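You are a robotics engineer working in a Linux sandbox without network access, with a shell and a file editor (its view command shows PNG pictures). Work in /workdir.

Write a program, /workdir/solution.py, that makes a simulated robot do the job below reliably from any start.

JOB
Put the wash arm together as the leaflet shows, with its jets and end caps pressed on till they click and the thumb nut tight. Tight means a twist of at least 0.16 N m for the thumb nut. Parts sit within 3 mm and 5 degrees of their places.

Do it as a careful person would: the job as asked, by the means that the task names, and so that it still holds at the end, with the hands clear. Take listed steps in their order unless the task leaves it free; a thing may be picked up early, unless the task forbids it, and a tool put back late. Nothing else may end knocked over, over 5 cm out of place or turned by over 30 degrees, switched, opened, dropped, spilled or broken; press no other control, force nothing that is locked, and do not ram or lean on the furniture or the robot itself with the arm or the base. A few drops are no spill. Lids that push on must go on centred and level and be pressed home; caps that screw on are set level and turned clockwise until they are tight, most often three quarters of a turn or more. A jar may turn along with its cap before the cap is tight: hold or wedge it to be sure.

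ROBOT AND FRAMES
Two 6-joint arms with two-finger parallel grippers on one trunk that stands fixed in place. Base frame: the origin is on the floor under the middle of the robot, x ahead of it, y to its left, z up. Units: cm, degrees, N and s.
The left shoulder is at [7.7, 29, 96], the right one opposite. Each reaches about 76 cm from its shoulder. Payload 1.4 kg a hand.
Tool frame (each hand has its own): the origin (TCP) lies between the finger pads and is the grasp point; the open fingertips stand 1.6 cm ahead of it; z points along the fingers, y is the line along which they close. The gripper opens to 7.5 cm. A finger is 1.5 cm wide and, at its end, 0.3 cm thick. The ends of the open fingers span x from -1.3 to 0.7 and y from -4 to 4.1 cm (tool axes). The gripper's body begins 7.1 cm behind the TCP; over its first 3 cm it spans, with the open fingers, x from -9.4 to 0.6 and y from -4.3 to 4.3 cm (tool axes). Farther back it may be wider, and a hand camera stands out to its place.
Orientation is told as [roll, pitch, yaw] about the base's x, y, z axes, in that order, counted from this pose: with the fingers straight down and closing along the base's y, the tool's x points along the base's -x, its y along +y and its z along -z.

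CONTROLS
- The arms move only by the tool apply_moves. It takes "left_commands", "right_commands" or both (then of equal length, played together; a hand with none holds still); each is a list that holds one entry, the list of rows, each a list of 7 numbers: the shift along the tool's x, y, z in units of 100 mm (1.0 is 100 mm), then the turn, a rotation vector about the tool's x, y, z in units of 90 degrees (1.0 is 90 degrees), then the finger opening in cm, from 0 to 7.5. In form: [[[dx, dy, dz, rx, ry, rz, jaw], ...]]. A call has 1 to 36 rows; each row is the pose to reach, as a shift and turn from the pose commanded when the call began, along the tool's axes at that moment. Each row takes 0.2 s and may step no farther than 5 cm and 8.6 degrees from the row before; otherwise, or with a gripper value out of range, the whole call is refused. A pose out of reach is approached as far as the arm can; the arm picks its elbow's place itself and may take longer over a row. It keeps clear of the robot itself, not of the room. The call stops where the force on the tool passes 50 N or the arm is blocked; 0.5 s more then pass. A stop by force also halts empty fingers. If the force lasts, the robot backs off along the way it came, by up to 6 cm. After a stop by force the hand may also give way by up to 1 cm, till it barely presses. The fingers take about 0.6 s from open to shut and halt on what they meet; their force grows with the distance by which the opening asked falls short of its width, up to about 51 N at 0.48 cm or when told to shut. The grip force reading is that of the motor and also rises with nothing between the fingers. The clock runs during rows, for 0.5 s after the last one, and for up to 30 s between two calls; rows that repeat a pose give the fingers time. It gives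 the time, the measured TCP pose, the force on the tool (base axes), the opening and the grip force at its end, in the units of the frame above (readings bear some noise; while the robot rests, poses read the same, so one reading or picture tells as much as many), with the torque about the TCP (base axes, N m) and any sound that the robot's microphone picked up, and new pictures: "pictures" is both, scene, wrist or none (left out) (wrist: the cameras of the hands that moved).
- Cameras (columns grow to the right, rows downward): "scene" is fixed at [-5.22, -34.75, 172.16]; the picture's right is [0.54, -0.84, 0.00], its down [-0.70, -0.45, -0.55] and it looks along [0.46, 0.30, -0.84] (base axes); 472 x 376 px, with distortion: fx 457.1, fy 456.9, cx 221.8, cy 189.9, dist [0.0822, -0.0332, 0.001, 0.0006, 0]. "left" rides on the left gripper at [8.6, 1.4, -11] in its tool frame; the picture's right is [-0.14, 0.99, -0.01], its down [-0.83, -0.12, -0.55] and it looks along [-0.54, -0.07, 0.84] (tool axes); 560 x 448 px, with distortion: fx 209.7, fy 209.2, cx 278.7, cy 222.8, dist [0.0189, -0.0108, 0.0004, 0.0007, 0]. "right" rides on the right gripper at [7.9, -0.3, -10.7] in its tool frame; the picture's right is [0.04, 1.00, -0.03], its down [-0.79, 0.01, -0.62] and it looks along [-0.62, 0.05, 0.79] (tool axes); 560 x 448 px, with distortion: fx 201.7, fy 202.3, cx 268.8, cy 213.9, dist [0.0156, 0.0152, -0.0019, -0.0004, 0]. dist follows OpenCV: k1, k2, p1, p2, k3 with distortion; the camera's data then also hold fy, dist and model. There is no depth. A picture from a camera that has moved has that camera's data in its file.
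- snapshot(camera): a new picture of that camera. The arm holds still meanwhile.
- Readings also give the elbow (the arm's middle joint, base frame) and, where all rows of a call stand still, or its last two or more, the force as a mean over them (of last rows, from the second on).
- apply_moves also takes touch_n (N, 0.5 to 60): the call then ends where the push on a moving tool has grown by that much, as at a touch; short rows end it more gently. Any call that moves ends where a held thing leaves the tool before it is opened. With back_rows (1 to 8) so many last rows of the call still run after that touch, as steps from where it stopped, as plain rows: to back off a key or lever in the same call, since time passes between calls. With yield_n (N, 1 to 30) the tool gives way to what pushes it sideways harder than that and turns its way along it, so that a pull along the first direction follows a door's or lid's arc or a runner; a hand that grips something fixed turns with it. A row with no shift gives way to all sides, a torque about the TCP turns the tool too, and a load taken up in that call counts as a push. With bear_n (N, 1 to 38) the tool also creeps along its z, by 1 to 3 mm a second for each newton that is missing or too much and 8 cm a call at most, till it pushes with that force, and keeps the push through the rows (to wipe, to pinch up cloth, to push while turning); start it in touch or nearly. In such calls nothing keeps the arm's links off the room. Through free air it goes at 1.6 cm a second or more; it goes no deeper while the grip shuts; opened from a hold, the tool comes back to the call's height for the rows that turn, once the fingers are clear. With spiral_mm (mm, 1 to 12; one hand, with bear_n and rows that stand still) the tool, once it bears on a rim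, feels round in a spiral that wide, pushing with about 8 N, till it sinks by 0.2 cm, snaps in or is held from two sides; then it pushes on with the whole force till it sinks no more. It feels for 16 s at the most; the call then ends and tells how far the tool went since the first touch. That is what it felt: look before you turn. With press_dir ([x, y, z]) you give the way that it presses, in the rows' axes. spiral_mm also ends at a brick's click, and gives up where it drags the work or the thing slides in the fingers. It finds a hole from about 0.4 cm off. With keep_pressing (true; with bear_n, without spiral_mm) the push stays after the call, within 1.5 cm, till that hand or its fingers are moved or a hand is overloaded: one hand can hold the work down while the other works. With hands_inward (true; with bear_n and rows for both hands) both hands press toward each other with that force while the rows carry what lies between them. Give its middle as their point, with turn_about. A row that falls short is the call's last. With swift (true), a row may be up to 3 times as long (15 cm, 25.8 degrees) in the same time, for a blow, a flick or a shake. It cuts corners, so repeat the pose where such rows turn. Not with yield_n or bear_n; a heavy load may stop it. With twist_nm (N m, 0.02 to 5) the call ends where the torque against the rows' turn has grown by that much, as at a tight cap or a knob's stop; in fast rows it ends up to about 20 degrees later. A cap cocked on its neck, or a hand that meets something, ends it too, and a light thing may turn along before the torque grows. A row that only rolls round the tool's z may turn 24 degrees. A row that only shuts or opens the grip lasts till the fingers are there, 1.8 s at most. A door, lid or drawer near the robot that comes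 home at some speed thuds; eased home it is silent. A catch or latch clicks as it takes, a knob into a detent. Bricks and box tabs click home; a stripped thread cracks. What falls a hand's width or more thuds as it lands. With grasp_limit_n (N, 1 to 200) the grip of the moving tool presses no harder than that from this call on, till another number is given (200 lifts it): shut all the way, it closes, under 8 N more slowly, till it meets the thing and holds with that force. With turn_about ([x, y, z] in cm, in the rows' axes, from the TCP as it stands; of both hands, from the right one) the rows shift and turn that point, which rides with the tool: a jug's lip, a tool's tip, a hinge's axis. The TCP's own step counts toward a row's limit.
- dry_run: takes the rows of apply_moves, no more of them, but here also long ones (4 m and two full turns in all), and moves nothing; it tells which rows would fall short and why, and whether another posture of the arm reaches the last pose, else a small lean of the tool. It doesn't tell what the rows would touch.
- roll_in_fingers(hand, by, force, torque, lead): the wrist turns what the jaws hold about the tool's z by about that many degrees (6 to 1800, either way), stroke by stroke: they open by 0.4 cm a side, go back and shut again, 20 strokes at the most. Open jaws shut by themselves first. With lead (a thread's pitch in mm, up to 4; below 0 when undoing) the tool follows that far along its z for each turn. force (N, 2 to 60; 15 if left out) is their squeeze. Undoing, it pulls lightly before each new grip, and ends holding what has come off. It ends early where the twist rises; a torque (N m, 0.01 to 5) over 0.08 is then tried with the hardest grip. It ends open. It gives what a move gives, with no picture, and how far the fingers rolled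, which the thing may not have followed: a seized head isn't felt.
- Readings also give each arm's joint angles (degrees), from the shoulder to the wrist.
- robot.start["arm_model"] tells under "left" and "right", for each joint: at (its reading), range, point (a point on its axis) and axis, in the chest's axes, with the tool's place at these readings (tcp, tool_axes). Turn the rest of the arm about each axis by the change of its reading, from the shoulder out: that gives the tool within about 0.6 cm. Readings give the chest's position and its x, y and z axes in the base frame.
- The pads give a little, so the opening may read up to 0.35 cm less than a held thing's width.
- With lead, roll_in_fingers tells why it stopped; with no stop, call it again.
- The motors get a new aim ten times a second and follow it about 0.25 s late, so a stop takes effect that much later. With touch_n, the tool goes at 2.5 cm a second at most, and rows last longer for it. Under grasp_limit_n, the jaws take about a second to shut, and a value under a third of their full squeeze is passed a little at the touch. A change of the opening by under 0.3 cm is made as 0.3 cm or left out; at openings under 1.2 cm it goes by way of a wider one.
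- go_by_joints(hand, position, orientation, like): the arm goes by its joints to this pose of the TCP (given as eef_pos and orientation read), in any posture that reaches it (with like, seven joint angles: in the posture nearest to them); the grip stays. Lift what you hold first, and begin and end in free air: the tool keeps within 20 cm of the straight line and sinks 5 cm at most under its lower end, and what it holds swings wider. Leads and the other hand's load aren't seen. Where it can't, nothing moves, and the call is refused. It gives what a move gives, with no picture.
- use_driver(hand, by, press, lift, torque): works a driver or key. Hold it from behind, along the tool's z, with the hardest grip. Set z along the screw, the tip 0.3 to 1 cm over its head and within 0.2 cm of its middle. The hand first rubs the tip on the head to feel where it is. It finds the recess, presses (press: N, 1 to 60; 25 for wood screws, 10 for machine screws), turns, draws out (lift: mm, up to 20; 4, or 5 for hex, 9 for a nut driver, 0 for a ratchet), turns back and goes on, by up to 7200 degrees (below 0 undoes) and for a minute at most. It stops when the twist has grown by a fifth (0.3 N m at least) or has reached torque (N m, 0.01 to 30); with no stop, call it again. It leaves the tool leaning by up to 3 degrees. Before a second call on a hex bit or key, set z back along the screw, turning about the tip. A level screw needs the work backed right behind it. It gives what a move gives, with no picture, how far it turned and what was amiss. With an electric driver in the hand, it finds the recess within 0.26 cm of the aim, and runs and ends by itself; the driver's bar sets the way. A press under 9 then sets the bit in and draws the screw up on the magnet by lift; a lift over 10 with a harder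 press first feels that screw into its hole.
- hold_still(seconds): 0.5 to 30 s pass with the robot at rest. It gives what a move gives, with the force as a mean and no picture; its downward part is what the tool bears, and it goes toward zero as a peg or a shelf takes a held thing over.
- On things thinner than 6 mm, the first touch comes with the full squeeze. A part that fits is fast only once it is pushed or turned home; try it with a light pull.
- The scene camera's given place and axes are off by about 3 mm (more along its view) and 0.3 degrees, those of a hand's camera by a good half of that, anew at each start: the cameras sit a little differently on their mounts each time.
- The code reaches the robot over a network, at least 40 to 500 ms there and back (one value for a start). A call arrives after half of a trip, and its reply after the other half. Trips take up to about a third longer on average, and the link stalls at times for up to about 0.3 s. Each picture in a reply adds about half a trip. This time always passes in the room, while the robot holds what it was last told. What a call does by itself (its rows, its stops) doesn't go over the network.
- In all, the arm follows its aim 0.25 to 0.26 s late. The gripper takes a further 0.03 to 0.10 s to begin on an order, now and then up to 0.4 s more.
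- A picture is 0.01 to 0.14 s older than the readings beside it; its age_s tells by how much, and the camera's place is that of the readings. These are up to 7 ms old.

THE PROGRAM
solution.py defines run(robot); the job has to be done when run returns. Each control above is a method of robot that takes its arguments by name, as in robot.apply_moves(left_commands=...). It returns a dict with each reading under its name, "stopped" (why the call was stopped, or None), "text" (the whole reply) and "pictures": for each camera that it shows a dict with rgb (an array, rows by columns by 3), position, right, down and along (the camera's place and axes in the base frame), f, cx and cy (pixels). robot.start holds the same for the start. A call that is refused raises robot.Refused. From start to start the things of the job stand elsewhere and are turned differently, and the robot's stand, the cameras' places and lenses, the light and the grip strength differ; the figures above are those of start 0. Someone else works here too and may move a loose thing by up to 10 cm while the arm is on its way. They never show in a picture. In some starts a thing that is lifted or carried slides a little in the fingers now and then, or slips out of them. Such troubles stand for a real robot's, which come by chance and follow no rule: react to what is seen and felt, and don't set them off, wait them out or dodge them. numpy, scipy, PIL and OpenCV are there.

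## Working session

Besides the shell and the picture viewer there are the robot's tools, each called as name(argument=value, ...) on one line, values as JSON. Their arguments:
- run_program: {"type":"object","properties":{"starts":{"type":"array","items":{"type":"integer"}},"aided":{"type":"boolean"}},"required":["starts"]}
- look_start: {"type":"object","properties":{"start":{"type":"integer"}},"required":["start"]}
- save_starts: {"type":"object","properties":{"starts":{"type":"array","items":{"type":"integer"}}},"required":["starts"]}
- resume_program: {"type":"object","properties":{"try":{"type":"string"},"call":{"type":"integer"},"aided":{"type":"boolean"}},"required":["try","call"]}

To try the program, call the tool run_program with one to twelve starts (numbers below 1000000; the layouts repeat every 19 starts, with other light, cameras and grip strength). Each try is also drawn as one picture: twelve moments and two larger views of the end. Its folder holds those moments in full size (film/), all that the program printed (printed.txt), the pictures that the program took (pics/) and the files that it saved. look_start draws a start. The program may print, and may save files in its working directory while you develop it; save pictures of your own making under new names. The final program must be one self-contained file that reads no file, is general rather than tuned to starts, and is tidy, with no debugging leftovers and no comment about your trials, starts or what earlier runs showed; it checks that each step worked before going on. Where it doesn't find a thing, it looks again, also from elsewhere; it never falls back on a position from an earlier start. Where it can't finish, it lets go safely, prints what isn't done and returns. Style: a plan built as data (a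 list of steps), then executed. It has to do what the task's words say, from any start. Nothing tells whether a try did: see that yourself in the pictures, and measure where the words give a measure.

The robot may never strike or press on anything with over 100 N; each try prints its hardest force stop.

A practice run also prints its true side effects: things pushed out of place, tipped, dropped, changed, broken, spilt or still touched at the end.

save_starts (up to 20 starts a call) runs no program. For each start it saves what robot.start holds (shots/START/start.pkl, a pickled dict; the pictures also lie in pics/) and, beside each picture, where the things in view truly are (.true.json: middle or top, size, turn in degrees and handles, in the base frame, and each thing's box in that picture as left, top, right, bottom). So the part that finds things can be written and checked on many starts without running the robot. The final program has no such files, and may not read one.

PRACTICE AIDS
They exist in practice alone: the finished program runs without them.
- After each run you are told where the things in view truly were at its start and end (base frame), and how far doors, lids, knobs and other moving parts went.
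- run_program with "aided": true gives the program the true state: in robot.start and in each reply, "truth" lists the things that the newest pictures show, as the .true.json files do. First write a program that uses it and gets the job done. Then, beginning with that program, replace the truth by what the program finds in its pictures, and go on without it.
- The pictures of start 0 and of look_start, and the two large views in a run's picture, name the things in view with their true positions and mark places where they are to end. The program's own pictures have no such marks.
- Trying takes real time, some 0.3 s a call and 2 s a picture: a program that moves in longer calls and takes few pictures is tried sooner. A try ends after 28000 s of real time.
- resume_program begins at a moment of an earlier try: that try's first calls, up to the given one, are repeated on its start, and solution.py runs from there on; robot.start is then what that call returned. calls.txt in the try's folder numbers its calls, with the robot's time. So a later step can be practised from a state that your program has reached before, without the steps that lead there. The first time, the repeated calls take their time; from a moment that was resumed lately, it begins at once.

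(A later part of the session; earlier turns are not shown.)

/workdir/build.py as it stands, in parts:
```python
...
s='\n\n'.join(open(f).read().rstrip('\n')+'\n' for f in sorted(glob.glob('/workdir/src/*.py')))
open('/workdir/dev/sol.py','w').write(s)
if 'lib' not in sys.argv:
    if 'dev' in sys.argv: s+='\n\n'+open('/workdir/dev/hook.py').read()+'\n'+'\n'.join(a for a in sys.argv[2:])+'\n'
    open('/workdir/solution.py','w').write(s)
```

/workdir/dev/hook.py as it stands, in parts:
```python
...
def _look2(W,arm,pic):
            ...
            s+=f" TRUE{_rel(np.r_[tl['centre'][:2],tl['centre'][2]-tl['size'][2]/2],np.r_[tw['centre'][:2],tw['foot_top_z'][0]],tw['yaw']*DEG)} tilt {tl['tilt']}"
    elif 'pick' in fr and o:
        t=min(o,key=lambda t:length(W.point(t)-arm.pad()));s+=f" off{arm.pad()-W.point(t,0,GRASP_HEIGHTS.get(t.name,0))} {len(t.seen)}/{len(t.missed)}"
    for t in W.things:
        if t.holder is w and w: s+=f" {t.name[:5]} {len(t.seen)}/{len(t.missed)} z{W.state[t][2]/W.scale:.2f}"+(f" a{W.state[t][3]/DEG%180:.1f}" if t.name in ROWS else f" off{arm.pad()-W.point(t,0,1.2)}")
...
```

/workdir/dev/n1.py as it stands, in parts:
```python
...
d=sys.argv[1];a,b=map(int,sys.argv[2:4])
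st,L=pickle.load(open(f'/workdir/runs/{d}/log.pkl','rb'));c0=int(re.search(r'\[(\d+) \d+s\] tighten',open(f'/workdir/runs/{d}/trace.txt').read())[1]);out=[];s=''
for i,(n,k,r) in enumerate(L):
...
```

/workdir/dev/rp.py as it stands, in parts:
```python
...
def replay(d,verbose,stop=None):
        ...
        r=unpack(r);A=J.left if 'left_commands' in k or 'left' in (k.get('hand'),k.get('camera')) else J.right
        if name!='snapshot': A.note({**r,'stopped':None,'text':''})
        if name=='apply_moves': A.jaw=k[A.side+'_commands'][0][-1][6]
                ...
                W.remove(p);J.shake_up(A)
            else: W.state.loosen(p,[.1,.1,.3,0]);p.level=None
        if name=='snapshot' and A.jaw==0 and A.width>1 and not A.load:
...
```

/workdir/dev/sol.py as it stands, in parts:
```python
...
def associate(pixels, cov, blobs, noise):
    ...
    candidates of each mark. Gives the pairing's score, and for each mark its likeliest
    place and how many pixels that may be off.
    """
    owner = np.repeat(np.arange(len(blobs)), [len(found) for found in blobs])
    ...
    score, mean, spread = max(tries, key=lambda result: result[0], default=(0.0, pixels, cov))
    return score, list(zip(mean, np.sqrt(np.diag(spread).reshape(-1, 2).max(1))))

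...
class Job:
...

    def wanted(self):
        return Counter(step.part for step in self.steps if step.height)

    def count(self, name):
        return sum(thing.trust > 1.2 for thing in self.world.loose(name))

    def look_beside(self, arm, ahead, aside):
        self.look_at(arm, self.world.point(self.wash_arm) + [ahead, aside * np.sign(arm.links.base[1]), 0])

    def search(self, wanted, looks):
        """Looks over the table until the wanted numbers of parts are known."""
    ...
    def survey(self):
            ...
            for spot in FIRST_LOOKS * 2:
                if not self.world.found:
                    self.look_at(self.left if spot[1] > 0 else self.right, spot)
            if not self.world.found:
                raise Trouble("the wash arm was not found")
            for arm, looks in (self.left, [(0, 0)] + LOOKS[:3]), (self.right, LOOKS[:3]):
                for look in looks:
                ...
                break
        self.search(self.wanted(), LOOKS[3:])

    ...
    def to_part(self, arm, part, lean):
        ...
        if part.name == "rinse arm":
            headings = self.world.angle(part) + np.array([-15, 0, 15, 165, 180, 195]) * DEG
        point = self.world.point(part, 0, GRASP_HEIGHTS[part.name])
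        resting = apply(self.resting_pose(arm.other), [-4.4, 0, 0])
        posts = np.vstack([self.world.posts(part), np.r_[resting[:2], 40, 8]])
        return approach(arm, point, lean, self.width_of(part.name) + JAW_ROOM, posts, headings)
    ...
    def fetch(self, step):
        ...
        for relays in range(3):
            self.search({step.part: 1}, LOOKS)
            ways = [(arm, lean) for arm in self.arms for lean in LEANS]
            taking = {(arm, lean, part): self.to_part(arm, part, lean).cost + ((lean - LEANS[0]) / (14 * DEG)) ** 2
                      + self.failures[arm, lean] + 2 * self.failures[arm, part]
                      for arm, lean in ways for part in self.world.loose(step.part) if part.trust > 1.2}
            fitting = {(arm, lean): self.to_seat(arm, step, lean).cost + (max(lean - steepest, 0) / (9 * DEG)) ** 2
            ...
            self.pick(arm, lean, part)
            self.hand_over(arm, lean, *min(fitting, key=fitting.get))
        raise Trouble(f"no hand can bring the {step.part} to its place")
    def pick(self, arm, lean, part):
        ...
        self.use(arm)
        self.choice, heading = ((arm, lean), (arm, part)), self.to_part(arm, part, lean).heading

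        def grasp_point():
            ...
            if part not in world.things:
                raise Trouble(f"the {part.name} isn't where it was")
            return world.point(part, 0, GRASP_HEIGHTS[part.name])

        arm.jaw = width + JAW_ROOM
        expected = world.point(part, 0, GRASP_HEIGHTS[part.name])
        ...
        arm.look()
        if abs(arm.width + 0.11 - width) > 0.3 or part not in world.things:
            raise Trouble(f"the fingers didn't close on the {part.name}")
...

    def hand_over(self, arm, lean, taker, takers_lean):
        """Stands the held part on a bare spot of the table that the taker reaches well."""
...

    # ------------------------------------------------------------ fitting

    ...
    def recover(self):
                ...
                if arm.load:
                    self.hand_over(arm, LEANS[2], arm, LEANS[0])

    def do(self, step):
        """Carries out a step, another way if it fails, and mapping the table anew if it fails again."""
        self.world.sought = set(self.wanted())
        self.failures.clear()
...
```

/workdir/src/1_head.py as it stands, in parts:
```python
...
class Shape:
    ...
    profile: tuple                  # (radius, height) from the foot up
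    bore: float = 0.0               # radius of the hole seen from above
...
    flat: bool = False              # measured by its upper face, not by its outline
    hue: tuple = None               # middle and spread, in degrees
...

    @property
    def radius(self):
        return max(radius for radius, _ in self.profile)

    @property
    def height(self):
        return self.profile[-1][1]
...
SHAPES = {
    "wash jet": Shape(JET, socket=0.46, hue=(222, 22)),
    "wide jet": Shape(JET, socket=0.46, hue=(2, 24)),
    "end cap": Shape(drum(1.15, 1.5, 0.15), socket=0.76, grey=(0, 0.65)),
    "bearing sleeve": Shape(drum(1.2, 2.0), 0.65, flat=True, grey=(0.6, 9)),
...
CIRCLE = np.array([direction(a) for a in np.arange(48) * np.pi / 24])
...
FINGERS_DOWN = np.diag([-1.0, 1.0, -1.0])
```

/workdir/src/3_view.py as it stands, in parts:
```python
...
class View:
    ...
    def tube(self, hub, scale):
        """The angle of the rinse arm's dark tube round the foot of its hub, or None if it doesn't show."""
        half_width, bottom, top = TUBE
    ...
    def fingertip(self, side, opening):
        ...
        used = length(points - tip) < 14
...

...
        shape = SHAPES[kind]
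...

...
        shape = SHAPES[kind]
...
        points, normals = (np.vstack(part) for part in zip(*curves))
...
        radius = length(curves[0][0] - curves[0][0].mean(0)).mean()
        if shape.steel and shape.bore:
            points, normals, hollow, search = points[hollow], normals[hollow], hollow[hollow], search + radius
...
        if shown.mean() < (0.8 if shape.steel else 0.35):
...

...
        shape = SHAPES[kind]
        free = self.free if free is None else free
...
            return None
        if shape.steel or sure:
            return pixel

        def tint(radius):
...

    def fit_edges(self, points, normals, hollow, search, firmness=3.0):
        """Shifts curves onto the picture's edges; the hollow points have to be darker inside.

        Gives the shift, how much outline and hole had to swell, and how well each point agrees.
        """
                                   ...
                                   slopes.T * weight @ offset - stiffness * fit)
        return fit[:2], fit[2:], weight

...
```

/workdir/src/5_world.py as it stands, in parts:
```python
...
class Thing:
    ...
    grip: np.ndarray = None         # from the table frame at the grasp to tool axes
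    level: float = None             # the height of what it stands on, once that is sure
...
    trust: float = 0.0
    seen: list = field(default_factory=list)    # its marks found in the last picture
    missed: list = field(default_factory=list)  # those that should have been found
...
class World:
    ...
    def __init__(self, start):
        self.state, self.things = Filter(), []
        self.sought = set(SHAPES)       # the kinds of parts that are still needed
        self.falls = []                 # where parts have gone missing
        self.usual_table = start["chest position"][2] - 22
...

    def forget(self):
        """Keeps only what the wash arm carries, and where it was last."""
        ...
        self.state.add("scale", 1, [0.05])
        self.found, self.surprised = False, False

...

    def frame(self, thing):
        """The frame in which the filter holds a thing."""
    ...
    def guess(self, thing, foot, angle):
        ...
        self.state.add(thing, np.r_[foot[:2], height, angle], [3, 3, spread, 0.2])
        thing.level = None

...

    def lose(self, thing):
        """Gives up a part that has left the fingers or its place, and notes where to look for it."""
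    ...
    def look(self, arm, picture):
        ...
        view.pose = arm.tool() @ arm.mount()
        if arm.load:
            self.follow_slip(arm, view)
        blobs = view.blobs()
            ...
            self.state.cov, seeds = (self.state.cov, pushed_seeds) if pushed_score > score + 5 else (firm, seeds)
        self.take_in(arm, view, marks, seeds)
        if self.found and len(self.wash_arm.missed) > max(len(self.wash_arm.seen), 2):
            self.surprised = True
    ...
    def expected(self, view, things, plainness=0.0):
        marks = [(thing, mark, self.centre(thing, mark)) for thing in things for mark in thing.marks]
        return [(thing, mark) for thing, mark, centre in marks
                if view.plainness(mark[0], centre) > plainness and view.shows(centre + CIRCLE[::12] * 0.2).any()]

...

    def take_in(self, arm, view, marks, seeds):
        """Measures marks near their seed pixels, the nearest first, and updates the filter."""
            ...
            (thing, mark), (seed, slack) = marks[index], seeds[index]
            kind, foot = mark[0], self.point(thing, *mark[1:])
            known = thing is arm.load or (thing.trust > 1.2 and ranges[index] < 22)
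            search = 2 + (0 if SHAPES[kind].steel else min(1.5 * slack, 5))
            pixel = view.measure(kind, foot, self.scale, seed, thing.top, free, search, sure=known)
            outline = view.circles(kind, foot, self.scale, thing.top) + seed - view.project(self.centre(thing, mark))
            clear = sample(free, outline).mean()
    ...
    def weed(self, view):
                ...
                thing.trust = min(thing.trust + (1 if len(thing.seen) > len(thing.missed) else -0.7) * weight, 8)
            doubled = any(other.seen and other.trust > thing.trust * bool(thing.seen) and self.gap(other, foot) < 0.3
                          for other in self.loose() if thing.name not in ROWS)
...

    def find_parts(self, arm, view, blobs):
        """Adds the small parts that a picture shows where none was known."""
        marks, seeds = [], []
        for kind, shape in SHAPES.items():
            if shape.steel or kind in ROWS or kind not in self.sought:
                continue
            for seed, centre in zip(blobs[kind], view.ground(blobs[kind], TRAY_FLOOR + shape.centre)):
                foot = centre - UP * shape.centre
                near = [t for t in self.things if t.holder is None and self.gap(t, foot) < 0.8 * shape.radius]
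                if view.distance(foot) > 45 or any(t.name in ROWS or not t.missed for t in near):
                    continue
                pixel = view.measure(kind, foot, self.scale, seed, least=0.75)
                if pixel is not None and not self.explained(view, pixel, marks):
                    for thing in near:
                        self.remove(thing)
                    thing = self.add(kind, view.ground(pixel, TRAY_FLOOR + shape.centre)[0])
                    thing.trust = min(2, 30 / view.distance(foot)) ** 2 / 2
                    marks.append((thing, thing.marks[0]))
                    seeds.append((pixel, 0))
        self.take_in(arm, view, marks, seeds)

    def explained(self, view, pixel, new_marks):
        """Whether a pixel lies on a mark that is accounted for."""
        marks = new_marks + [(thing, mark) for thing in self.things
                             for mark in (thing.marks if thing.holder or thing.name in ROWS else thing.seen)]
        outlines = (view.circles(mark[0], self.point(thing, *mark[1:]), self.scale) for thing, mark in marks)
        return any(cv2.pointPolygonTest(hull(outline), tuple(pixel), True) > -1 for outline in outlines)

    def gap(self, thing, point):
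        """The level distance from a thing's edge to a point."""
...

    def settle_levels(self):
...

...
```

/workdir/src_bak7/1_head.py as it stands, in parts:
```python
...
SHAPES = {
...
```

View /workdir/v/a.png

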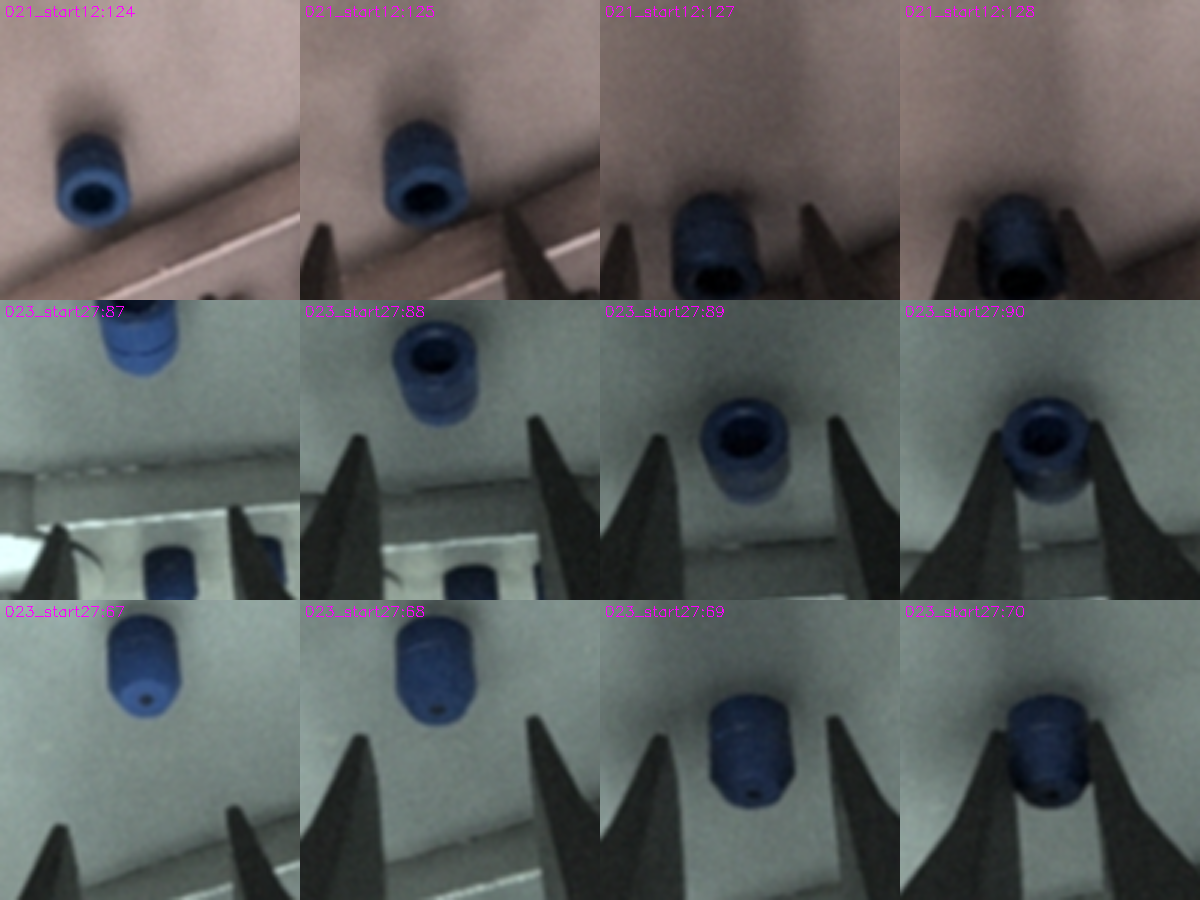

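```bash
cd /workdir && cat > /tmp/e1.py <<'E'
import sys;sys.path.insert(0,'/workdir/dev')
from ed import *
sub('1_head.py','''    bore: float = 0.0               # radius of the hole seen from above
''','''    bore: float = 0.0               # radius of the hole seen from above
    socket: float = 0.0             # radius of the hole seen from below, if that is another
''')
sub('1_head.py','Shape(JET, hue','Shape(JET, socket=0.46, hue',2)
sub('1_head.py','Shape(drum(1.15, 1.5, 0.15), grey','Shape(drum(1.15, 1.5, 0.15), socket=0.76, grey')
sub('1_head.py','''FINGERS_DOWN =''','''ATTITUDES = np.vstack([UP, -UP, CIRCLE[::2]])     # the ways that a loose part's top may point
FINGERS_DOWN =''')
between('3_view.py','    def silhouette(','    def fit_edges','''    def circles(self, kind, foot, scale, top=UP, profile=None):
        """Pixels round a shape's profile, or another, where it stands or lies with its top pointing some way."""
        shape = SHAPES[kind]
        middle = foot + scale * UP * (shape.height / 2 if top[2] else shape.radius)
        circle = CIRCLE @ turn(np.cross(top, UP) * np.pi / 2)
        rings = [circle * radius + top * (height - shape.height / 2) for radius, height in profile or shape.profile]
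        return self.project(middle + scale * np.vstack(rings))

    def fit(self, kind, foot, scale, seed, top, free, search):
        """Fits a shape's edges near the seed pixel; gives its pixel and how well each point of its edges agrees."""
        shape = SHAPES[kind]
        centre = foot + UP * shape.centre * scale
        facing = top @ (self.pose[:3, 3] - centre) / self.distance(centre)
        hole = (shape.bore, shape.height) if facing > 0 else (shape.socket or shape.bore, 0)
        face = [(shape.radius - 0.03, hole[1])] if shape.flat and top[2] else None
        curves = [contour(self.circles(kind, foot, scale, top, face), 40)]
        if hole[0] and (top[2] or abs(facing) > 0.25):
            curves.append(contour(self.circles(kind, foot, scale, top, [hole]), 24))
        points, normals = (np.vstack(part) for part in zip(*curves))
        points, hollow = points + seed - self.project(centre), np.arange(len(points)) >= 40
        radius = length(curves[0][0] - curves[0][0].mean(0)).mean()
        if shape.steel and shape.bore:
            points, normals, hollow, search = points[hollow], normals[hollow], hollow[hollow], search + radius
        shown = sample(free, points) > 0.5
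        if shown.mean() < (0.8 if shape.steel else 0.35):
            return seed, np.zeros(1)
        move, growth, agreement = self.fit_edges(points[shown], normals[shown], hollow[shown], search + 0.2 * radius)
        return seed + move, agreement * (1 if np.abs(growth).max() < 0.8 + 0.1 * radius else 0.5)

    def measure(self, kind, foot, scale, seed, top=UP, free=None, search=2.0, least=0.63, sure=False):
        """The pixel of a shape near the seed pixel, or None if its edges or its colour aren't there."""
        shape = SHAPES[kind]
        free = self.free if free is None else free
        pixel, agreement = self.fit(kind, foot, scale, seed, top, free, search)
        if agreement.mean() < least:
            return None
        if shape.steel or sure:
            return pixel

        def tint(radius):
            pixels = self.circles(kind, foot, scale, top, [(radius, shape.height * (1 + top[2]) / 2)])
            pixels += pixel - self.project(foot + UP * shape.centre * scale)
            pixels = pixels[sample(free, pixels) >= sample(free, pixels).max()]
            median = np.median(sample(self.colour, pixels), axis=0) + np.float32(0.03)
            return cv2.cvtColor(median[None, None], cv2.COLOR_RGB2HSV)[0, 0]

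        upright = top[2] > 0
        hue, saturation, value = tint((max(shape.bore, 0.5) + shape.profile[-1][0]) / 2 if upright else 0.8 * shape.radius)
        if shape.hue:
            right = abs(wrap(hue - shape.hue[0], 360)) < shape.hue[1] and saturation > 0.2
        else:
            holed = tint(0.2)[2] < 0.75 * value
            right = saturation < 0.3 and shape.grey[0] < value < shape.grey[1] and (holed == (shape.bore > 0) or not upright)
        return pixel if right else None

    def attitudes(self, kind, foot, scale):
        """How well each of the ATTITUDES of a shape explains the picture."""
        seed = self.project(foot + UP * SHAPES[kind].centre * scale)
        return np.array([np.sum(self.fit(kind, foot, scale, seed, top, self.free, 4)[1] - 0.6) for top in ATTITUDES])

''')
sub('3_view.py',"        return fit[:2], fit[2:], weight.mean()","        return fit[:2], fit[2:], weight")
sub('3_view.py',"and how well the edges agree.","and how well each point agrees.")
sub('3_view.py','''        move, _, quality = self.fit_edges(points[used], normals[used], np.ones(used.sum(), bool), 8, 100)
        return tip + move if quality > 0.75 else None''','''        move, _, agreement = self.fit_edges(points[used], normals[used], np.ones(used.sum(), bool), 8, 100)
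        return tip + move if agreement.mean() > 0.75 else None''')
sub('5_world.py',"view.measure(kind, foot, self.scale, seed, free, search, sure=known)","view.measure(kind, foot, self.scale, seed, thing.top, free, search, sure=known)")
sub('5_world.py',"view.silhouette(kind, foot, self.scale) +","view.circles(kind, foot, self.scale, thing.top) +")
sub('5_world.py',"view.silhouette(mark[0], self.point(thing, *mark[1:]), self.scale) for","view.circles(mark[0], self.point(thing, *mark[1:]), self.scale) for")
sub('5_world.py','''    trust: float = 0.0
''','''    attitude: int = 0               # which of the ATTITUDES it has; 0 is upright
    trust: float = 0.0
''')
sub('5_world.py','''    @property
    def in_sight''','''    @property
    def top(self):
        return ATTITUDES[self.attitude]

    @property
    def in_sight''')
E
python3 /tmp/e1.py && python3 build.py lib && cat > dev/p2.py <<'E'
# collect the views of every pick: p2.py OUT RUN...
import rp,sys,pickle,re
from sol import *
import sol
out=[];lk=World.look
def look(W,A,pic):
    n[0]+=1;v=lk(W,A,pic);m=re.search(rf'#{n[0]} c(\d+) \w (\S+)(.*)',T)
    if m and m[2].startswith('pick') and not A.load and A.pad()[2]>2.3:
        o=[t for t in W.loose() if t.name!='rinse arm']
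        t=min(o,key=lambda t:length(W.point(t)-A.pad())) if o else None
        if t and length((W.point(t)-A.pad())[:2])<1.3:
            tl=[x for x in re.findall(r'TILT [a-z ]+(\[.*?\]) (\d+)',m[3]) if length(np.array(eval(x[0]))[:2]-W.point(t)[:2])<1.2]
            out.append(dict(run=d,n=n[0],kind=t.name,foot=W.point(t),scale=W.scale,pose=v.pose,mount=A.mount(),width=A.width,pic={**pic,'rgb':cv2.imencode('.png',pic['rgb'])[1]},tilt=int(tl[0][1]) if tl else 0,seen=len(t.seen)))
    return v
World.look=look
for d in sys.argv[2:]:
    n=[0];T=open(f'/workdir/runs/{d}/trace.txt').read()
    try: rp.replay(d,False,260)
    except StopIteration: pass
    except Exception as e: print(d,repr(e))
pickle.dump(out,open(sys.argv[1],'wb'));print(len(out))
E
cd dev; (OMP_NUM_THREADS=1 timeout 560 python3 p2.py /tmp/pk1.pkl 023_start{27,30,33} 021_start4 > /tmp/a.txt 2>&1 & OMP_NUM_THREADS=1 timeout 560 python3 p2.py /tmp/pk2.pkl 021_start{12,5,7,17} > /tmp/b.txt 2>&1; wait); cat /tmp/a.txt /tmp/b.txt
```

```text
023_start27 Trouble('the wash jet slipped out of the fingers')
023_start33 pics 223 wash err med 0.08 max 1.18 [1072  140  571   14] things 1
021_start4 pics 221 wash err med 0.24 max 0.72 [933  15 581  17] things 1
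105
021_start12 pics 235 wash err med 0.24 max 0.87 [1093   88  836   99] things 10
021_start7 pics 212 wash err med 0.14 max 1.39 [1053   65  520   23] things 1
021_start17 pics 201 wash err med 0.16 max 0.58 [1046   31  526   28] things 1
129
```

```bash
cd /workdir/dev && python3 - <<'E'
from ed import *
sub('/workdir/dev/rp.py',"        if name!='snapshot': A.note({**r,'stopped':None,'text':''})","        with suppress(Trouble):\n            if name!='snapshot': A.note({**r,'stopped':None,'text':''})")
E
sed -i 's/rp.replay(d,False,260)/rp.replay(d,False,int(__import__("os").environ.get("N",260)))/' p2.py; N=100 python3 p2.py /tmp/pk3.pkl 023_start27; cat > p3.py <<'E'
import pickle,time,sys
from sol import *
np.set_printoptions(suppress=True,linewidth=200,precision=1)
D=sum((pickle.load(open(f'/tmp/pk{i}.pkl','rb')) for i in (1,2)),[])+[x for x in pickle.load(open('/tmp/pk3.pkl','rb')) if x['tilt']]
R={};t0=time.time()
for x in D:
    v=View({**x['pic'],'rgb':cv2.imdecode(x['pic']['rgb'],1)},x['mount'],x['width']);v.pose=x['pose']
    s=v.attitudes(x['kind'],x['foot'],x['scale'])
    if x['tilt']: print(x['run'],x['n'],x['tilt'],x['seen'],s[:2],s[2:].round().astype(int))
    elif x['seen']: R.setdefault(x['kind'],[]).append((s[0],s[0]-s[1],s[0]-s[2:].max()))
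for k,r in R.items(): r=np.array(r);print(k,len(r),'up',np.percentile(r[:,0],[0,10,50]),'vs down',np.percentile(r[:,1],[0,10,50]),'vs lying',np.percentile(r[:,2],[0,10,50]))
print((time.time()-t0)/len(D))
E
python3 p3.py
```

```text
18
021_start12 124 180 1 [ 8.8 15.8] [ -5  -6  -3  -5  -4  -4  -3  -1  -1   8   2   2  -1  -1  -1  -1  -2  -6  -5 -10  -3  -2   0  -8]
021_start12 125 180 1 [ 3.  14.6] [ -6  -8  -3  -3  -5  -2  -3  -3  -1   5   1  -1  -2  -1  -4  -4  -2  -7  -6 -10  -5  -5  -7  -7]
021_start12 234 180 1 [ 4.7 20.5] [ -7  -9  -9  -4  -3  -8 -13  -5  -4  -4  -7  -8  -6  -5   0   7   6  -1  -5  -8  -6  -6  -4  -4]
023_start27 88 90 1 [ 9.6 -4.8] [ -2  -5  -6 -10  -3   0  -3  -1  -1  -2   1   3  -4  -1  -2   0  -2  -1  -9  -6  -7  -4  -1   6]
023_start27 89 90 1 [ 6.6 -1.7] [ -5  -8  -5 -12  -4  -1  -1   1  -1   0   1   5  -3   0  -3  -3   0  -1  -8  -8  -8  -5   5   8]
023_start27 92 90 1 [ 8.4 -5.2] [ -7  -6  -8 -14  -6   0   0  -3   0  -1   1   4  -4  -2  -2  -2  -3  -2  -8  -9  -8  -4   0  10]
023_start27 93 90 1 [ 9.  -4.8] [ -3 -11  -9  -6  -8  -2  -3  -4   2   0   1   4  -4   1   0   0  -3  -2  -7  -8  -6  -7  -1   7]
023_start27 94 90 1 [ 7.8 -5.5] [ -1  -8  -6 -15  -7   0   0  -1  -3   0   0   4  -4  -2   1  -2   1  -3 -13  -9  -8  -8   2   7]
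wash jet 133 up [ 4.2 11.6 13.2] vs down [-13.3  14.1  16.7] vs lying [-3.9  5.8  7.7]
wide jet 34 up [11.1 12.6 13.5] vs down [12.9 13.8 16.1] vs lying [4.5 6.2 8.1]
end cap 24 up [ 9.3 10.6 12.4] vs down [1.  5.2 7.8] vs lying [0.9 2.7 6.2]
bearing sleeve 12 up [16.2 18.1 19.8] vs down [0. 0. 0.] vs lying [14.3 16.7 19.6]
thrust ring 12 up [10.7 11.1 14.3] vs down [0. 0. 0.] vs lying [10.5 11.4 17. ]
thumb nut 10 up [16.2 16.6 18.2] vs down [0. 0. 0.] vs lying [11.7 15.2 18.7]
0.13043128396676673
```

```bash
cd /workdir/dev && sed -i 's/CIRCLE\[::2\]\])     #/CIRCLE])        #/' ../src/1_head.py && (cd ..; python3 build.py lib) && python3 p3.py | cut -c1-260 && cat > p4.py <<'E'
import pickle,time,sys
from sol import *
from plot import grid
D=[x for i in (2,3) for x in pickle.load(open(f'/tmp/pk{i}.pkl','rb')) if x['tilt'] or (x['kind']=='end cap' and x['run'] in('021_start5','021_start7') and x['n']%2)]
ims=[]
for x in D[:12]:
    rgb=cv2.imdecode(x['pic']['rgb'],1);v=View({**x['pic'],'rgb':rgb},x['mount'],x['width']);v.pose=x['pose'];k=x['kind'];sh=SHAPES[k]
    s=v.attitudes(k,x['foot'],x['scale']);i=2+s[2:].argmax() if x['tilt']==90 else int(x['tilt']>0);top=ATTITUDES[i]
    seed=v.project(x['foot']+UP*sh.centre*x['scale']);p,_=v.fit(k,x['foot'],x['scale'],seed,top,v.free,4)
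    im=cv2.resize(cv2.getRectSubPix(rgb[...,::-1].copy(),(50,50),tuple(map(float,p))),(250,250),interpolation=cv2.INTER_CUBIC);im=np.uint8(255*(im/255)**.6)
    for c in contour(v.circles(k,x['foot'],x['scale'],top),40)[0],v.circles(k,x['foot'],x['scale'],top,[(sh.socket,0)])[::2]*bool(i):
        for q in c: cv2.circle(im,tuple(np.int32((q-seed)*5+125)),1,(0,255,0),-1)
    ims.append(im)
grid(ims,4)
E
python3 p4.py
```

```text
021_start12 124 180 1 [ 8.8 15.8] [ -5  -5  -6  -5  -3  -2  -5  -6  -4  -4  -4  -4  -3  -2  -1   0  -1   3   8   8   2   0   2   1  -1  -2  -1  -2  -1  -3  -1  -5  -2  -4  -6  -6  -5  -8 -10  -8  -3   0  -2  -2   0  -5  -8  -8]
021_start12 125 180 1 [ 3.  14.6] [ -6  -3  -8  -5  -3  -2  -3  -4  -5  -4  -2  -6  -3  -4  -3  -4  -1   0   5   6   1   2  -1  -1  -2  -2  -1  -4  -4  -3  -4  -5  -2  -4  -7  -8  -6 -10 -10  -8  -5  -5  -5  -1  -7  -8  -7  -6]
021_start12 234 180 1 [ 4.7 20.5] [ -7  -9  -9  -6  -9  -5  -4  -5  -3  -5  -8 -10 -13 -10  -5  -7  -4  -4  -4  -6  -7  -6  -8  -7  -6  -5  -5  -2   0   0   7   9   6   0  -1  -2  -5  -6  -8  -6  -6  -5  -6  -5  -4  -3  -4  -6]
023_start27 88 90 1 [ 9.6 -4.8] [ -2  -4  -5  -5  -6  -9 -10  -4  -3  -1   0  -1  -3  -3  -1  -1  -1   0  -2  -4   1   6   3  -1  -4  -1  -1  -1  -2   0   0   0  -2   1  -1   0  -9  -9  -6  -8  -7  -4  -4  -6  -1  16   6  -6]
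023_start27 89 90 1 [ 6.6 -1.7] [ -5  -4  -8 -10  -5  -8 -12  -3  -4  -7  -1   0  -1   1   1  -1  -1   1   0  -3   1   7   5  -2  -3  -2   0   0  -3  -1  -3  -1   0  -1  -1   0  -8 -10  -8  -9  -8  -7  -5  -2   5  14   8  -4]
023_start27 92 90 1 [ 8.4 -5.2] [ -7  -5  -6 -10  -8 -11 -14  -5  -6  -5   0   3   0   2  -3  -1   0   0  -1  -4   1   6   4   0  -4  -2  -2   0  -2  -3  -2  -3  -3  -3  -2  -3  -8 -10  -9  -7  -8 -10  -4  -5   0  13  10  -2]
023_start27 93 90 1 [ 9.  -4.8] [ -3  -3 -11  -6  -9  -6  -6  -6  -8  -4  -2  -2  -3  -3  -4   1   2   2   0  -4   1   5   4  -1  -4  -2   1   0   0   0   0  -1  -3  -1  -2  -2  -7  -6  -8  -8  -6  -4  -7  -8  -1  13   7  -5]
023_start27 94 90 1 [ 7.8 -5.5] [ -1  -4  -8  -5  -6 -13 -15  -3  -7  -3   0   1   0  -2  -1   0  -3  -1   0  -4   0   6   4  -2  -4  -1  -2   0   1  -2  -2  -2   1  -3  -3  -4 -13 -13  -9  -8  -8  -8  -8  -4   2  13   7  -2]
wash jet 133 up [ 4.2 11.6 13.2] vs down [-13.3  14.1  16.7] vs lying [-3.9  5.4  7.3]
wide jet 34 up [11.1 12.6 13.5] vs down [12.9 13.8 16.1] vs lying [4.5 6.  7.5]
end cap 24 up [ 9.3 10.6 12.4] vs down [1.  5.2 7.8] vs lying [0.9 2.1 6.1]
bearing sleeve 12 up [16.2 18.1 19.8] vs down [0. 0. 0.] vs lying [14.3 16.7 19.5]
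thrust ring 12 up [10.7 11.1 14.3] vs down [0. 0. 0.] vs lying [10.5 11.4 15.9]
thumb nut 10 up [16.2 16.6 18.2] vs down [0. 0. 0.] vs lying [11.7 14.6 17.6]
0.22856786859584155
```

View /workdir/v/a.png

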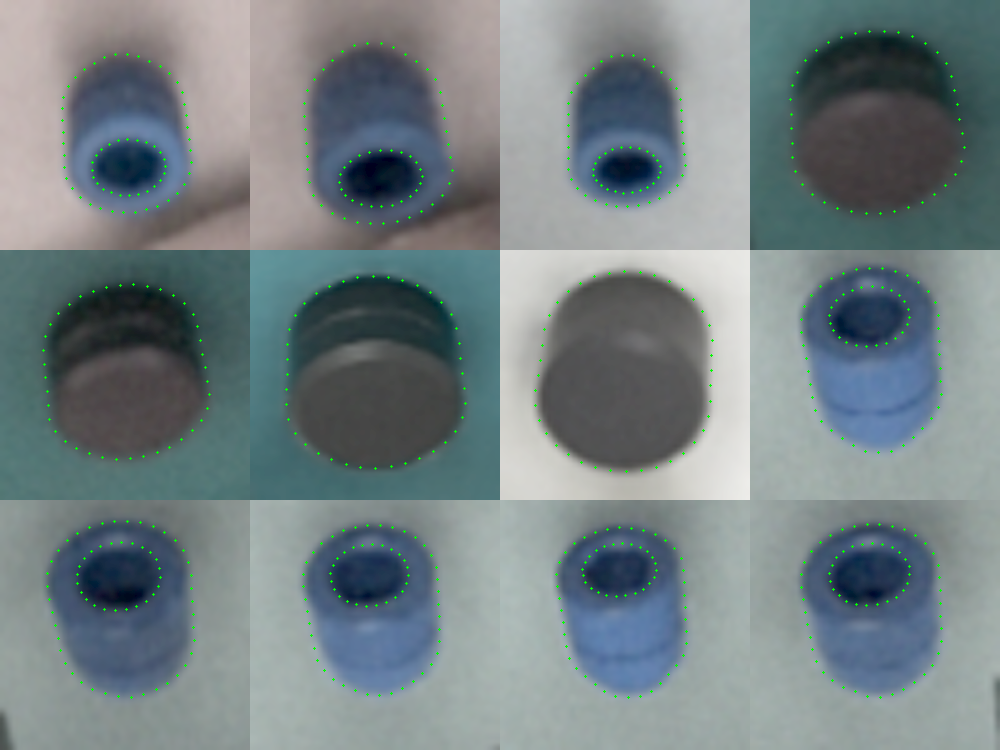

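```bash
cd /workdir && cat > /tmp/e2.py <<'E'
import sys;sys.path.insert(0,'/workdir/dev')
from ed import *
# ---- association
sub('2_filter.py','''    place and how many pixels that may be off.
''','''    place and how many pixels that may be off: without bound if a rival pairing puts it elsewhere.
''')
sub('2_filter.py','''    return score, list(zip(mean, np.sqrt(np.diag(spread).reshape(-1, 2).max(1))))''','''    slack = np.sqrt(np.diag(spread).reshape(-1, 2).max(1))
    for rivals_score, places, _ in tries:
        slack[(rivals_score > score - 2.5) & (length(places - mean) > 5 * np.sqrt(noise))] = np.inf
    return score, list(zip(mean, slack))''')
# ---- view
between('3_view.py','    def attitudes(','    def fit_edges','''    def attitudes(self, kind, foot, scale, seed):
        """How well each of the ATTITUDES of a shape explains the picture; upright has the benefit of the doubt."""
        return np.array([np.sum(self.fit(kind, foot, scale, seed, top, self.free, 4)[1] - 0.6) + (top[2] > 0)
                         for top in ATTITUDES])

''')
# ---- world
sub('5_world.py','''    level: float = None             # the height of what it stands on, once that is sure
    attitude: int = 0               # which of the ATTITUDES it has; 0 is upright
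    trust: float = 0.0
''','''    unsettled: bool = True          # whether it is open if it stands on a tray or on the table
    trust: float = 0.0
    votes: np.ndarray = field(default_factory=lambda: 4.0 * (ATTITUDES[:, 2] > 0))
''')
sub('5_world.py','''        return ATTITUDES[self.attitude]
''','''        return ATTITUDES[self.votes.argmax()]

    @property
    def upright(self):
        return self.top[2] > 0

    @property
    def trusted(self):
        return self.trust > 1.2
''')
sub('5_world.py',"self.sought = set(SHAPES)       # the kinds of parts that are still needed","self.sought = Counter(list(SHAPES))     # the parts that are still needed")
sub('5_world.py',"self.falls = []                 # where","self.falls = []                         # where")
sub('5_world.py',"self.found, self.surprised = False, False","self.found = self.surprised = self.surveyed = False")
sub('5_world.py','''    def frame(self, thing):''','''    def lacks(self, name, number):
        return sum(thing.name == name and thing.trusted for thing in self.things) < number

    def frame(self, thing):''')
sub('5_world.py',"        thing.level = None","        thing.unsettled = True")
sub('5_world.py','''    def lose(self, thing):''','''    def put_down(self, thing):
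        """From now on a held part is on the table; one that wasn't upright may have tipped any way."""
        pad = thing.holder.pad()
        self.detach(thing)
        if not thing.upright:
            self.state.shift(thing, np.r_[pad * [1, 1, 0] - self.point(thing), 0], [0.7, 0.7, 0, 0])
        self.state.loosen(thing, [0.1, 0.1, 0.3, 0])
        self.settle(thing, 0.0)
        thing.votes /= 10

    def lose(self, thing):''')
sub('5_world.py','''        if arm.load:
            self.follow_slip''','''        if arm.load and arm.load.upright:
            self.follow_slip''')
sub('5_world.py','''        self.take_in(arm, view, marks, seeds)
        if self.found and len''','''        self.vote(arm, view, marks, seeds)
        self.take_in(arm, view, marks, seeds)
        if self.found and len''')
sub('5_world.py','''        marks = [(thing, mark, self.centre(thing, mark)) for thing in things for mark in thing.marks]
''','''        marks = [(thing, mark, self.centre(thing, mark)) for thing in things for mark in thing.marks
                 if thing.upright or not thing.holder]
''')
sub('5_world.py','''    def take_in(self''','''    def vote(self, arm, view, marks, seeds):
        """Judges which way up the part is that lies under the open fingers."""
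        for (thing, _), (seed, _) in zip(marks, seeds):
            offset = arm.pad() - self.point(thing)
            if not (arm.load or thing.holder or thing.name in ROWS) and 2 < offset[2] < 9 and length(offset[:2]) < 2.5:
                thing.votes = 0.8 * thing.votes + view.attitudes(thing.name, self.point(thing), self.scale, seed)

    def take_in(self''')
sub('5_world.py','''            kind, foot = mark[0], self.point(thing, *mark[1:])
            known = thing is arm.load or (thing.trust > 1.2 and ranges[index] < 22)''','''            if slack == np.inf:
                continue
            kind, foot = mark[0], self.point(thing, *mark[1:])
            known = thing is arm.load or (thing.trusted and ranges[index] < 22)''')
sub('5_world.py',"self.gap(other, foot) < 0.3","self.gap(other, foot) < 0.15")
between('5_world.py','    def find_parts(','    def explained','''    def find_parts(self, arm, view, blobs):
        """Adds the small parts that a picture shows where none was known; strays may lie anywhere and any way up."""
        marks, seeds = [], []
        for kind, shape in SHAPES.items():
            if shape.steel or kind in ROWS or kind not in self.sought:
                continue
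            stray = self.surveyed and not arm.load and self.lacks(kind, self.sought[kind])
            for seed, centre in zip(blobs[kind], view.ground(blobs[kind], TRAY_FLOOR + shape.centre)):
                foot = centre - UP * shape.centre
                near = [t for t in self.things if t.holder is None and self.gap(t, foot) < 0.8 * shape.radius
                        and not (stray and t.in_sight)]
                if view.distance(foot) > 45 or any(t.name in ROWS or not t.missed for t in near):
                    continue
                pixel, votes = view.measure(kind, foot, self.scale, seed, least=0.68 if shape.flat else 0.75), None
                if stray and view.distance(foot) < 36 and not self.explained(view, seed, marks):
                    if view.measure(kind, foot, self.scale, seed, ATTITUDES[-1], least=0.15) is not None:
                        votes = view.attitudes(kind, foot, self.scale, seed)
                        pixel = view.measure(kind, foot, self.scale, seed, ATTITUDES[votes.argmax()], search=4, least=0.72)
                if pixel is not None and not self.explained(view, pixel, marks):
                    for thing in near:
                        self.remove(thing)
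                    thing = self.add(kind, view.ground(pixel, TRAY_FLOOR + shape.centre)[0])
                    thing.trust = min(2, 30 / view.distance(foot)) ** 2 / 2
                    thing.votes = thing.votes if votes is None else votes / 2
                    if stray and self.gap(self.wash_arm, foot) < 2:
                        self.state.shift(thing, [0, 0, 0.5, 0], [0, 0, 1, 0])
                        thing.unsettled = False
                    marks.append((thing, thing.marks[0]))
                    seeds.append((pixel, 0))
        self.take_in(arm, view, marks, seeds)

''')
between('5_world.py','    def settle_levels(','    def posts','''    def settle_levels(self):
        """Sets loose things on the tray's floor or on the table once it is sure which."""
        for thing in self.loose():
            odds = TRAY_FLOOR * (self.state[thing][2] - TRAY_FLOOR / 2) / self.state.sigma(thing)[2] ** 2
            if thing.unsettled and abs(odds) > 7:
                self.settle(thing, TRAY_FLOOR * (odds > 0))

    def settle(self, thing, level):
        self.state.observe(lambda: self.state[thing][2], [thing], level, 0.02)
        thing.unsettled = False

''')
# ---- plan
sub('7_plan.py','''STAND =''','''TIPPING = np.array([41, -35]) * DEG  # going from either lean to the other tips a held part on its next face
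STAND =''')
# ---- job
between('8_job.py','    def count(self, name):','    def look_beside','')
between('8_job.py','    def search(self','    def forget(self','''    def look_closely(self, part, aside=0.0):
        if part in self.world.things:
            point = self.world.point(part, 0, 6)
            arm = self.nearer(point)
            self.use(arm)
            arm.jaw = 7.5
            arm.travel(stance(np.maximum(point, [STAND + 11, -np.inf, 6]), arm.azimuth(point) + aside, LEANS[0]), look=True)

    def search(self, wanted, looks):
        """Looks over the table until the wanted numbers of parts are known."""
        world = self.world

        def check_doubtful(numbers):
            for part in world.loose():
                if not part.trusted and part not in checked and world.lacks(part.name, numbers.get(part.name, 0)):
                    checked.add(part)
                    self.look_closely(part)

        checked = set()
        while world.falls:
            spot = world.falls.pop()
            arm = self.nearer(spot)
            self.look_at(arm, spot - 3 * direction(arm.azimuth(spot)))
            check_doubtful(world.sought)
        for arm in sorted(self.arms, key=lambda arm: arm not in self.working):
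            for look in looks:
                if any(world.lacks(*need) for need in wanted.items()):
                    self.look_beside(arm, *look)
            check_doubtful(wanted)

''')
sub('8_job.py',"(self.right, LOOKS[:3]):","(self.right, [(-5, 5)] + LOOKS[2::-1]):")
sub('8_job.py',"        self.search(self.wanted(), LOOKS[3:])","        self.world.surveyed = True\n        self.search(self.world.sought, LOOKS[3:])")
between('8_job.py','    def wanted(self):','    def look_beside','')
sub('8_job.py',"self.world.sought = set(self.wanted())","self.world.sought = Counter(step.part for step in self.steps if step.height)")
sub('8_job.py',"""                if not self.world.found:
                    self.survey()""","""                if not self.world.surveyed:
                    self.survey()""")
sub('8_job.py','''165, 180, 195]) * DEG
''','''165, 180, 195]) * DEG
        elif not part.top[2]:
            headings = bearing(part.top) + np.radians([180 * (lean > 0)] if lean in TIPPING else [0, 90, 180, 270])
''')
sub('8_job.py','''            self.search({step.part: 1}, LOOKS)
''','''            self.search({step.part: 1}, LOOKS)
            for part in self.world.loose(step.part):
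                if part.trusted and not part.upright and not self.failures[part]:
                    self.stand_up(part)
''')
sub('8_job.py',"if part.trust > 1.2}","if part.trusted and part.upright}")
sub('8_job.py','''        self.choice, heading = ((arm, lean), (arm, part)), self.to_part(arm, part, lean).heading
''','''        self.choice, heading, top = ((arm, lean), (arm, part)), self.to_part(arm, part, lean).heading, part.top
''')
sub('8_job.py','''                raise Trouble(f"the {part.name} isn't where it was")
''','''                raise Trouble(f"the {part.name} isn't where it was")
            if part.top @ top < 0.8:
                raise Trouble(f"the {part.name} lies another way than it seemed to")
''')
sub('8_job.py',"        if abs(arm.width + 0.11 - width) > 0.3 or part not in world.things:","        if abs(arm.width + 0.11 - width) > (0.3 if part.upright else 0.6 * width) or part not in world.things:")
between('8_job.py','    def hand_over(self','    # ------------------------------------------------------------ fitting','''    def bare_spot(self, arm, ways):
        """Carries the held part over the table and finds a bare spot there that suits some arms at their leans."""
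        world, part, hub = self.world, arm.load, self.world.point(self.wash_arm)
        spots = [hub + [ahead, aside, 0] for ahead in range(-13, 0, 2) for aside in range(-16, 17, 2)]
        spots = [spot for spot in spots if min(world.gap(t, spot) for t in world.things if t is not part) > 4.5]

        def remoteness(spot):
            stretch = sum(max(length(spot - hand.links.base) - 38 - lean / (2.3 * DEG), 0) ** 2 / 50 for hand, lean in ways)
            return stretch + length(spot - hub) / 30 + max(STAND + 13 - spot[0], 0) ** 2 / 2

        spot = min(spots, key=remoteness)
        view = arm.travel(world.carrying(part, spot + 6 * UP, arm.azimuth(spot)), look=True)
        return min(spots, key=lambda spot: remoteness(spot) + view.roughness(spot))

    def put_down(self, arm, goal):
        """Lets go of the held part on the table, which it should meet at a given pose of the tool."""
        opening = self.width_of(arm.load.name) + 2 * JAW_ROOM
        arm.travel(shifted(goal, 2.5 * UP))
        arm.hover(shifted(goal, 0.5 * UP))
        arm.lower(arm.pad(), (arm.pad() - apply(goal, PAD))[2] + 0.4)
        self.world.put_down(arm.load)
        arm.release(opening)
        arm.rise(4.5, look=True)

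    def hand_over(self, arm, ways):
        """Stands the held part on the table where some arms reach it well."""
        spot = self.bare_spot(arm, ways)
        self.put_down(arm, self.world.carrying(arm.load, spot, arm.azimuth(spot)))

    def stand_up(self, part):
        """Gets a fallen part back on its foot face by face, moving it first if the hand has no room to lean."""
        for _ in range(6):
            for aside in np.radians([0, -55, 55]):
                self.look_closely(part, aside)
            if part not in self.world.things or part.upright:
                return
            ways = {(arm, lean): self.to_part(arm, part, lean).cost + 2 * self.failures[arm, lean]
                    + (0 if lean in TIPPING else 7 + lean) for arm in self.arms for lean in [*TIPPING, *LEANS]}
            arm, lean = min(ways, key=ways.get)
            if ways[arm, lean] == np.inf:
                return
            self.pick(arm, lean, part)
            point = self.bare_spot(arm, [(arm, -LEANS[0])]) + UP * (self.width_of(part.name) / 2 + 0.1)
            posts, headings = self.world.posts(), arm.azimuth(point) + np.arange(-90, 91, 15) * DEG
            heading = min(headings, key=lambda heading: sum(approach(arm, point, tip, 4, posts, [heading]).cost
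                                                            for tip in TIPPING))
            self.put_down(arm, stance(point, heading, TIPPING.sum() - lean if lean in TIPPING else lean))

''')
sub('8_job.py',"self.hand_over(arm, lean, *min(fitting, key=fitting.get))","self.hand_over(arm, [(arm, lean), min(fitting, key=fitting.get)])")
sub('8_job.py',"self.hand_over(arm, LEANS[2], arm, LEANS[0])","self.hand_over(arm, [(arm, LEANS[0])])")
sub('8_job.py',"if part.trusted and not part.upright and not self.failures[part]:","if part.trusted and not part.upright:")
sub('/workdir/dev/rp.py',"p.level=None","p.unsettled=True")
E
python3 /tmp/e2.py && python3 build.py lib && cd dev && cat > p5.py <<'E'
from o1 import *
from sol import *
j=load('023_start27',2)
for arm in j.arms:
    print(arm.side,np.degrees(arm.links.limits).round().tolist())
    for r in (28,32,36,40,44,48):
        az=-20*DEG*np.sign(arm.links.base[1]);p=arm.links.base+r*direction(az)+.9*UP
        print(r,' | '.join(' '.join('%4.1f'%min(approach(arm,p,l,3,np.zeros((1,4)),[az+a*DEG]).cost,99) for a in (-90,-60,-30,0,30,60,90)) for l in TIPPING))
E
python3 p5.py
```

```text
left [[-148.0, 173.0], [-88.0, 118.0], [2.0, 175.0], [-88.0, 88.0], [2.0, 178.0], [-118.0, 118.0]]
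28  3.3  2.2  1.8 99.0 67.8 26.3  3.3 |  1.9  0.9  0.2  0.0  0.2  0.9  1.9
32  3.3  2.2  1.6  3.7  9.5  2.2  3.3 |  1.9  0.9  0.2 99.0 99.0  0.9  1.9
36  3.3  2.2  1.6  1.3  1.6  2.2  3.3 |  1.9  0.9 99.0 99.0 99.0  0.9  1.9
40  3.3  2.2  1.6  1.3  1.6  2.2  3.3 |  1.9 99.0 99.0 99.0 99.0 99.0  1.9
44  3.3  2.2  1.6  1.3  1.6  2.2  3.3 |  1.9 99.0 99.0 99.0 99.0 99.0  1.9
48  3.6  2.2  1.6  1.3  1.6  2.2  3.5 |  3.3 99.0 99.0 99.0 99.0 99.0  3.7
right [[-148.0, 173.0], [-88.0, 118.0], [2.0, 175.0], [-88.0, 88.0], [2.0, 178.0], [-118.0, 118.0]]
28  2.3 19.3 58.2 99.0  0.9  1.3 99.0 |  1.9  0.9  0.2  0.0  0.2  0.9 99.0
32  2.3  1.3  5.8  2.0  0.6  1.3 99.0 |  1.9  0.9  0.2 99.0  0.2  0.9 99.0
36  2.3  1.3  0.6  0.4  0.6  1.3 99.0 |  1.9  0.9 99.0 99.0 99.0  0.9 99.0
40  2.3  1.3  0.6  0.4  0.6  1.3 99.0 |  1.9 99.0 99.0 99.0 99.0 99.0 99.0
44  2.3  1.3  0.6  0.4  0.6  1.3 99.0 |  1.9 99.0 99.0 99.0 99.0 99.0 99.0
48  2.4  1.3  0.6  0.4  0.6  1.3 99.0 |  2.8 99.0 99.0 99.0 99.0 99.0 99.0
```

```bash
cd /workdir && cat > dev/x_drop.py <<'E'
# dev only: let the part of some steps fall once
_rng=np.random.default_rng(int(_time.time()*1000)%99999);_dropped=set()
_ct=Job.carry_to
def _ct2(s,arm,heading,mouth):
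    k=len(PLAN)-len(s.steps)
    if k in DROPS and k not in _dropped:
        _dropped.add(k)
        if _rng.random()<.4 and k<10:
            _ct(s,arm,heading,mouth);p=arm.pad()+np.r_[_rng.normal(0,.5,2),_rng.uniform(-1,1)]
        else:
            u=_rng.uniform(.1,.9);p=arm.pad()*u+mouth()*(1-u);p[2]=_rng.uniform(6,10)
        arm.travel(stance(p,arm.azimuth(p),_rng.uniform(5,45)*DEG));print('   DROP at',arm.pad());L=arm.load;arm.load=None;arm.grip(5);arm.load=L;arm.grip(0)
    return _ct(s,arm,heading,mouth)
Job.carry_to=_ct2
_d3=Job.do
def _d4(s,step):
    if len(PLAN)-len(s.steps)>LAST: return
    try: _d3(s,step)
    except Trouble as e: print('GAVE UP',e)
Job.do=_d4
ATTEMPTS=5
E
python3 - <<'E'
import sys;sys.path.insert(0,'/workdir/dev')
from ed import *
h='/workdir/dev/hook.py'
sub(h,"    elif 'pick' in fr and o:","    elif {'pick','look_closely','put_down'}&set(fr) and o:")
sub(h,"""{len(t.seen)}/{len(t.missed)}"
    for t in W.things:""","""{len(t.seen)}/{len(t.missed)} v{t.votes[0]:.0f},{t.votes[1]:.0f},{t.votes[2:].max():.0f}@{7.5*t.votes[2:].argmax():.0f}"
    for t in W.things:""")
E
python3 build.py dev "DROPS=[0,1,2,3,6,7,8,9];LAST=9" "$(cat dev/x_drop.py)"
```

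```text
(no output)
```

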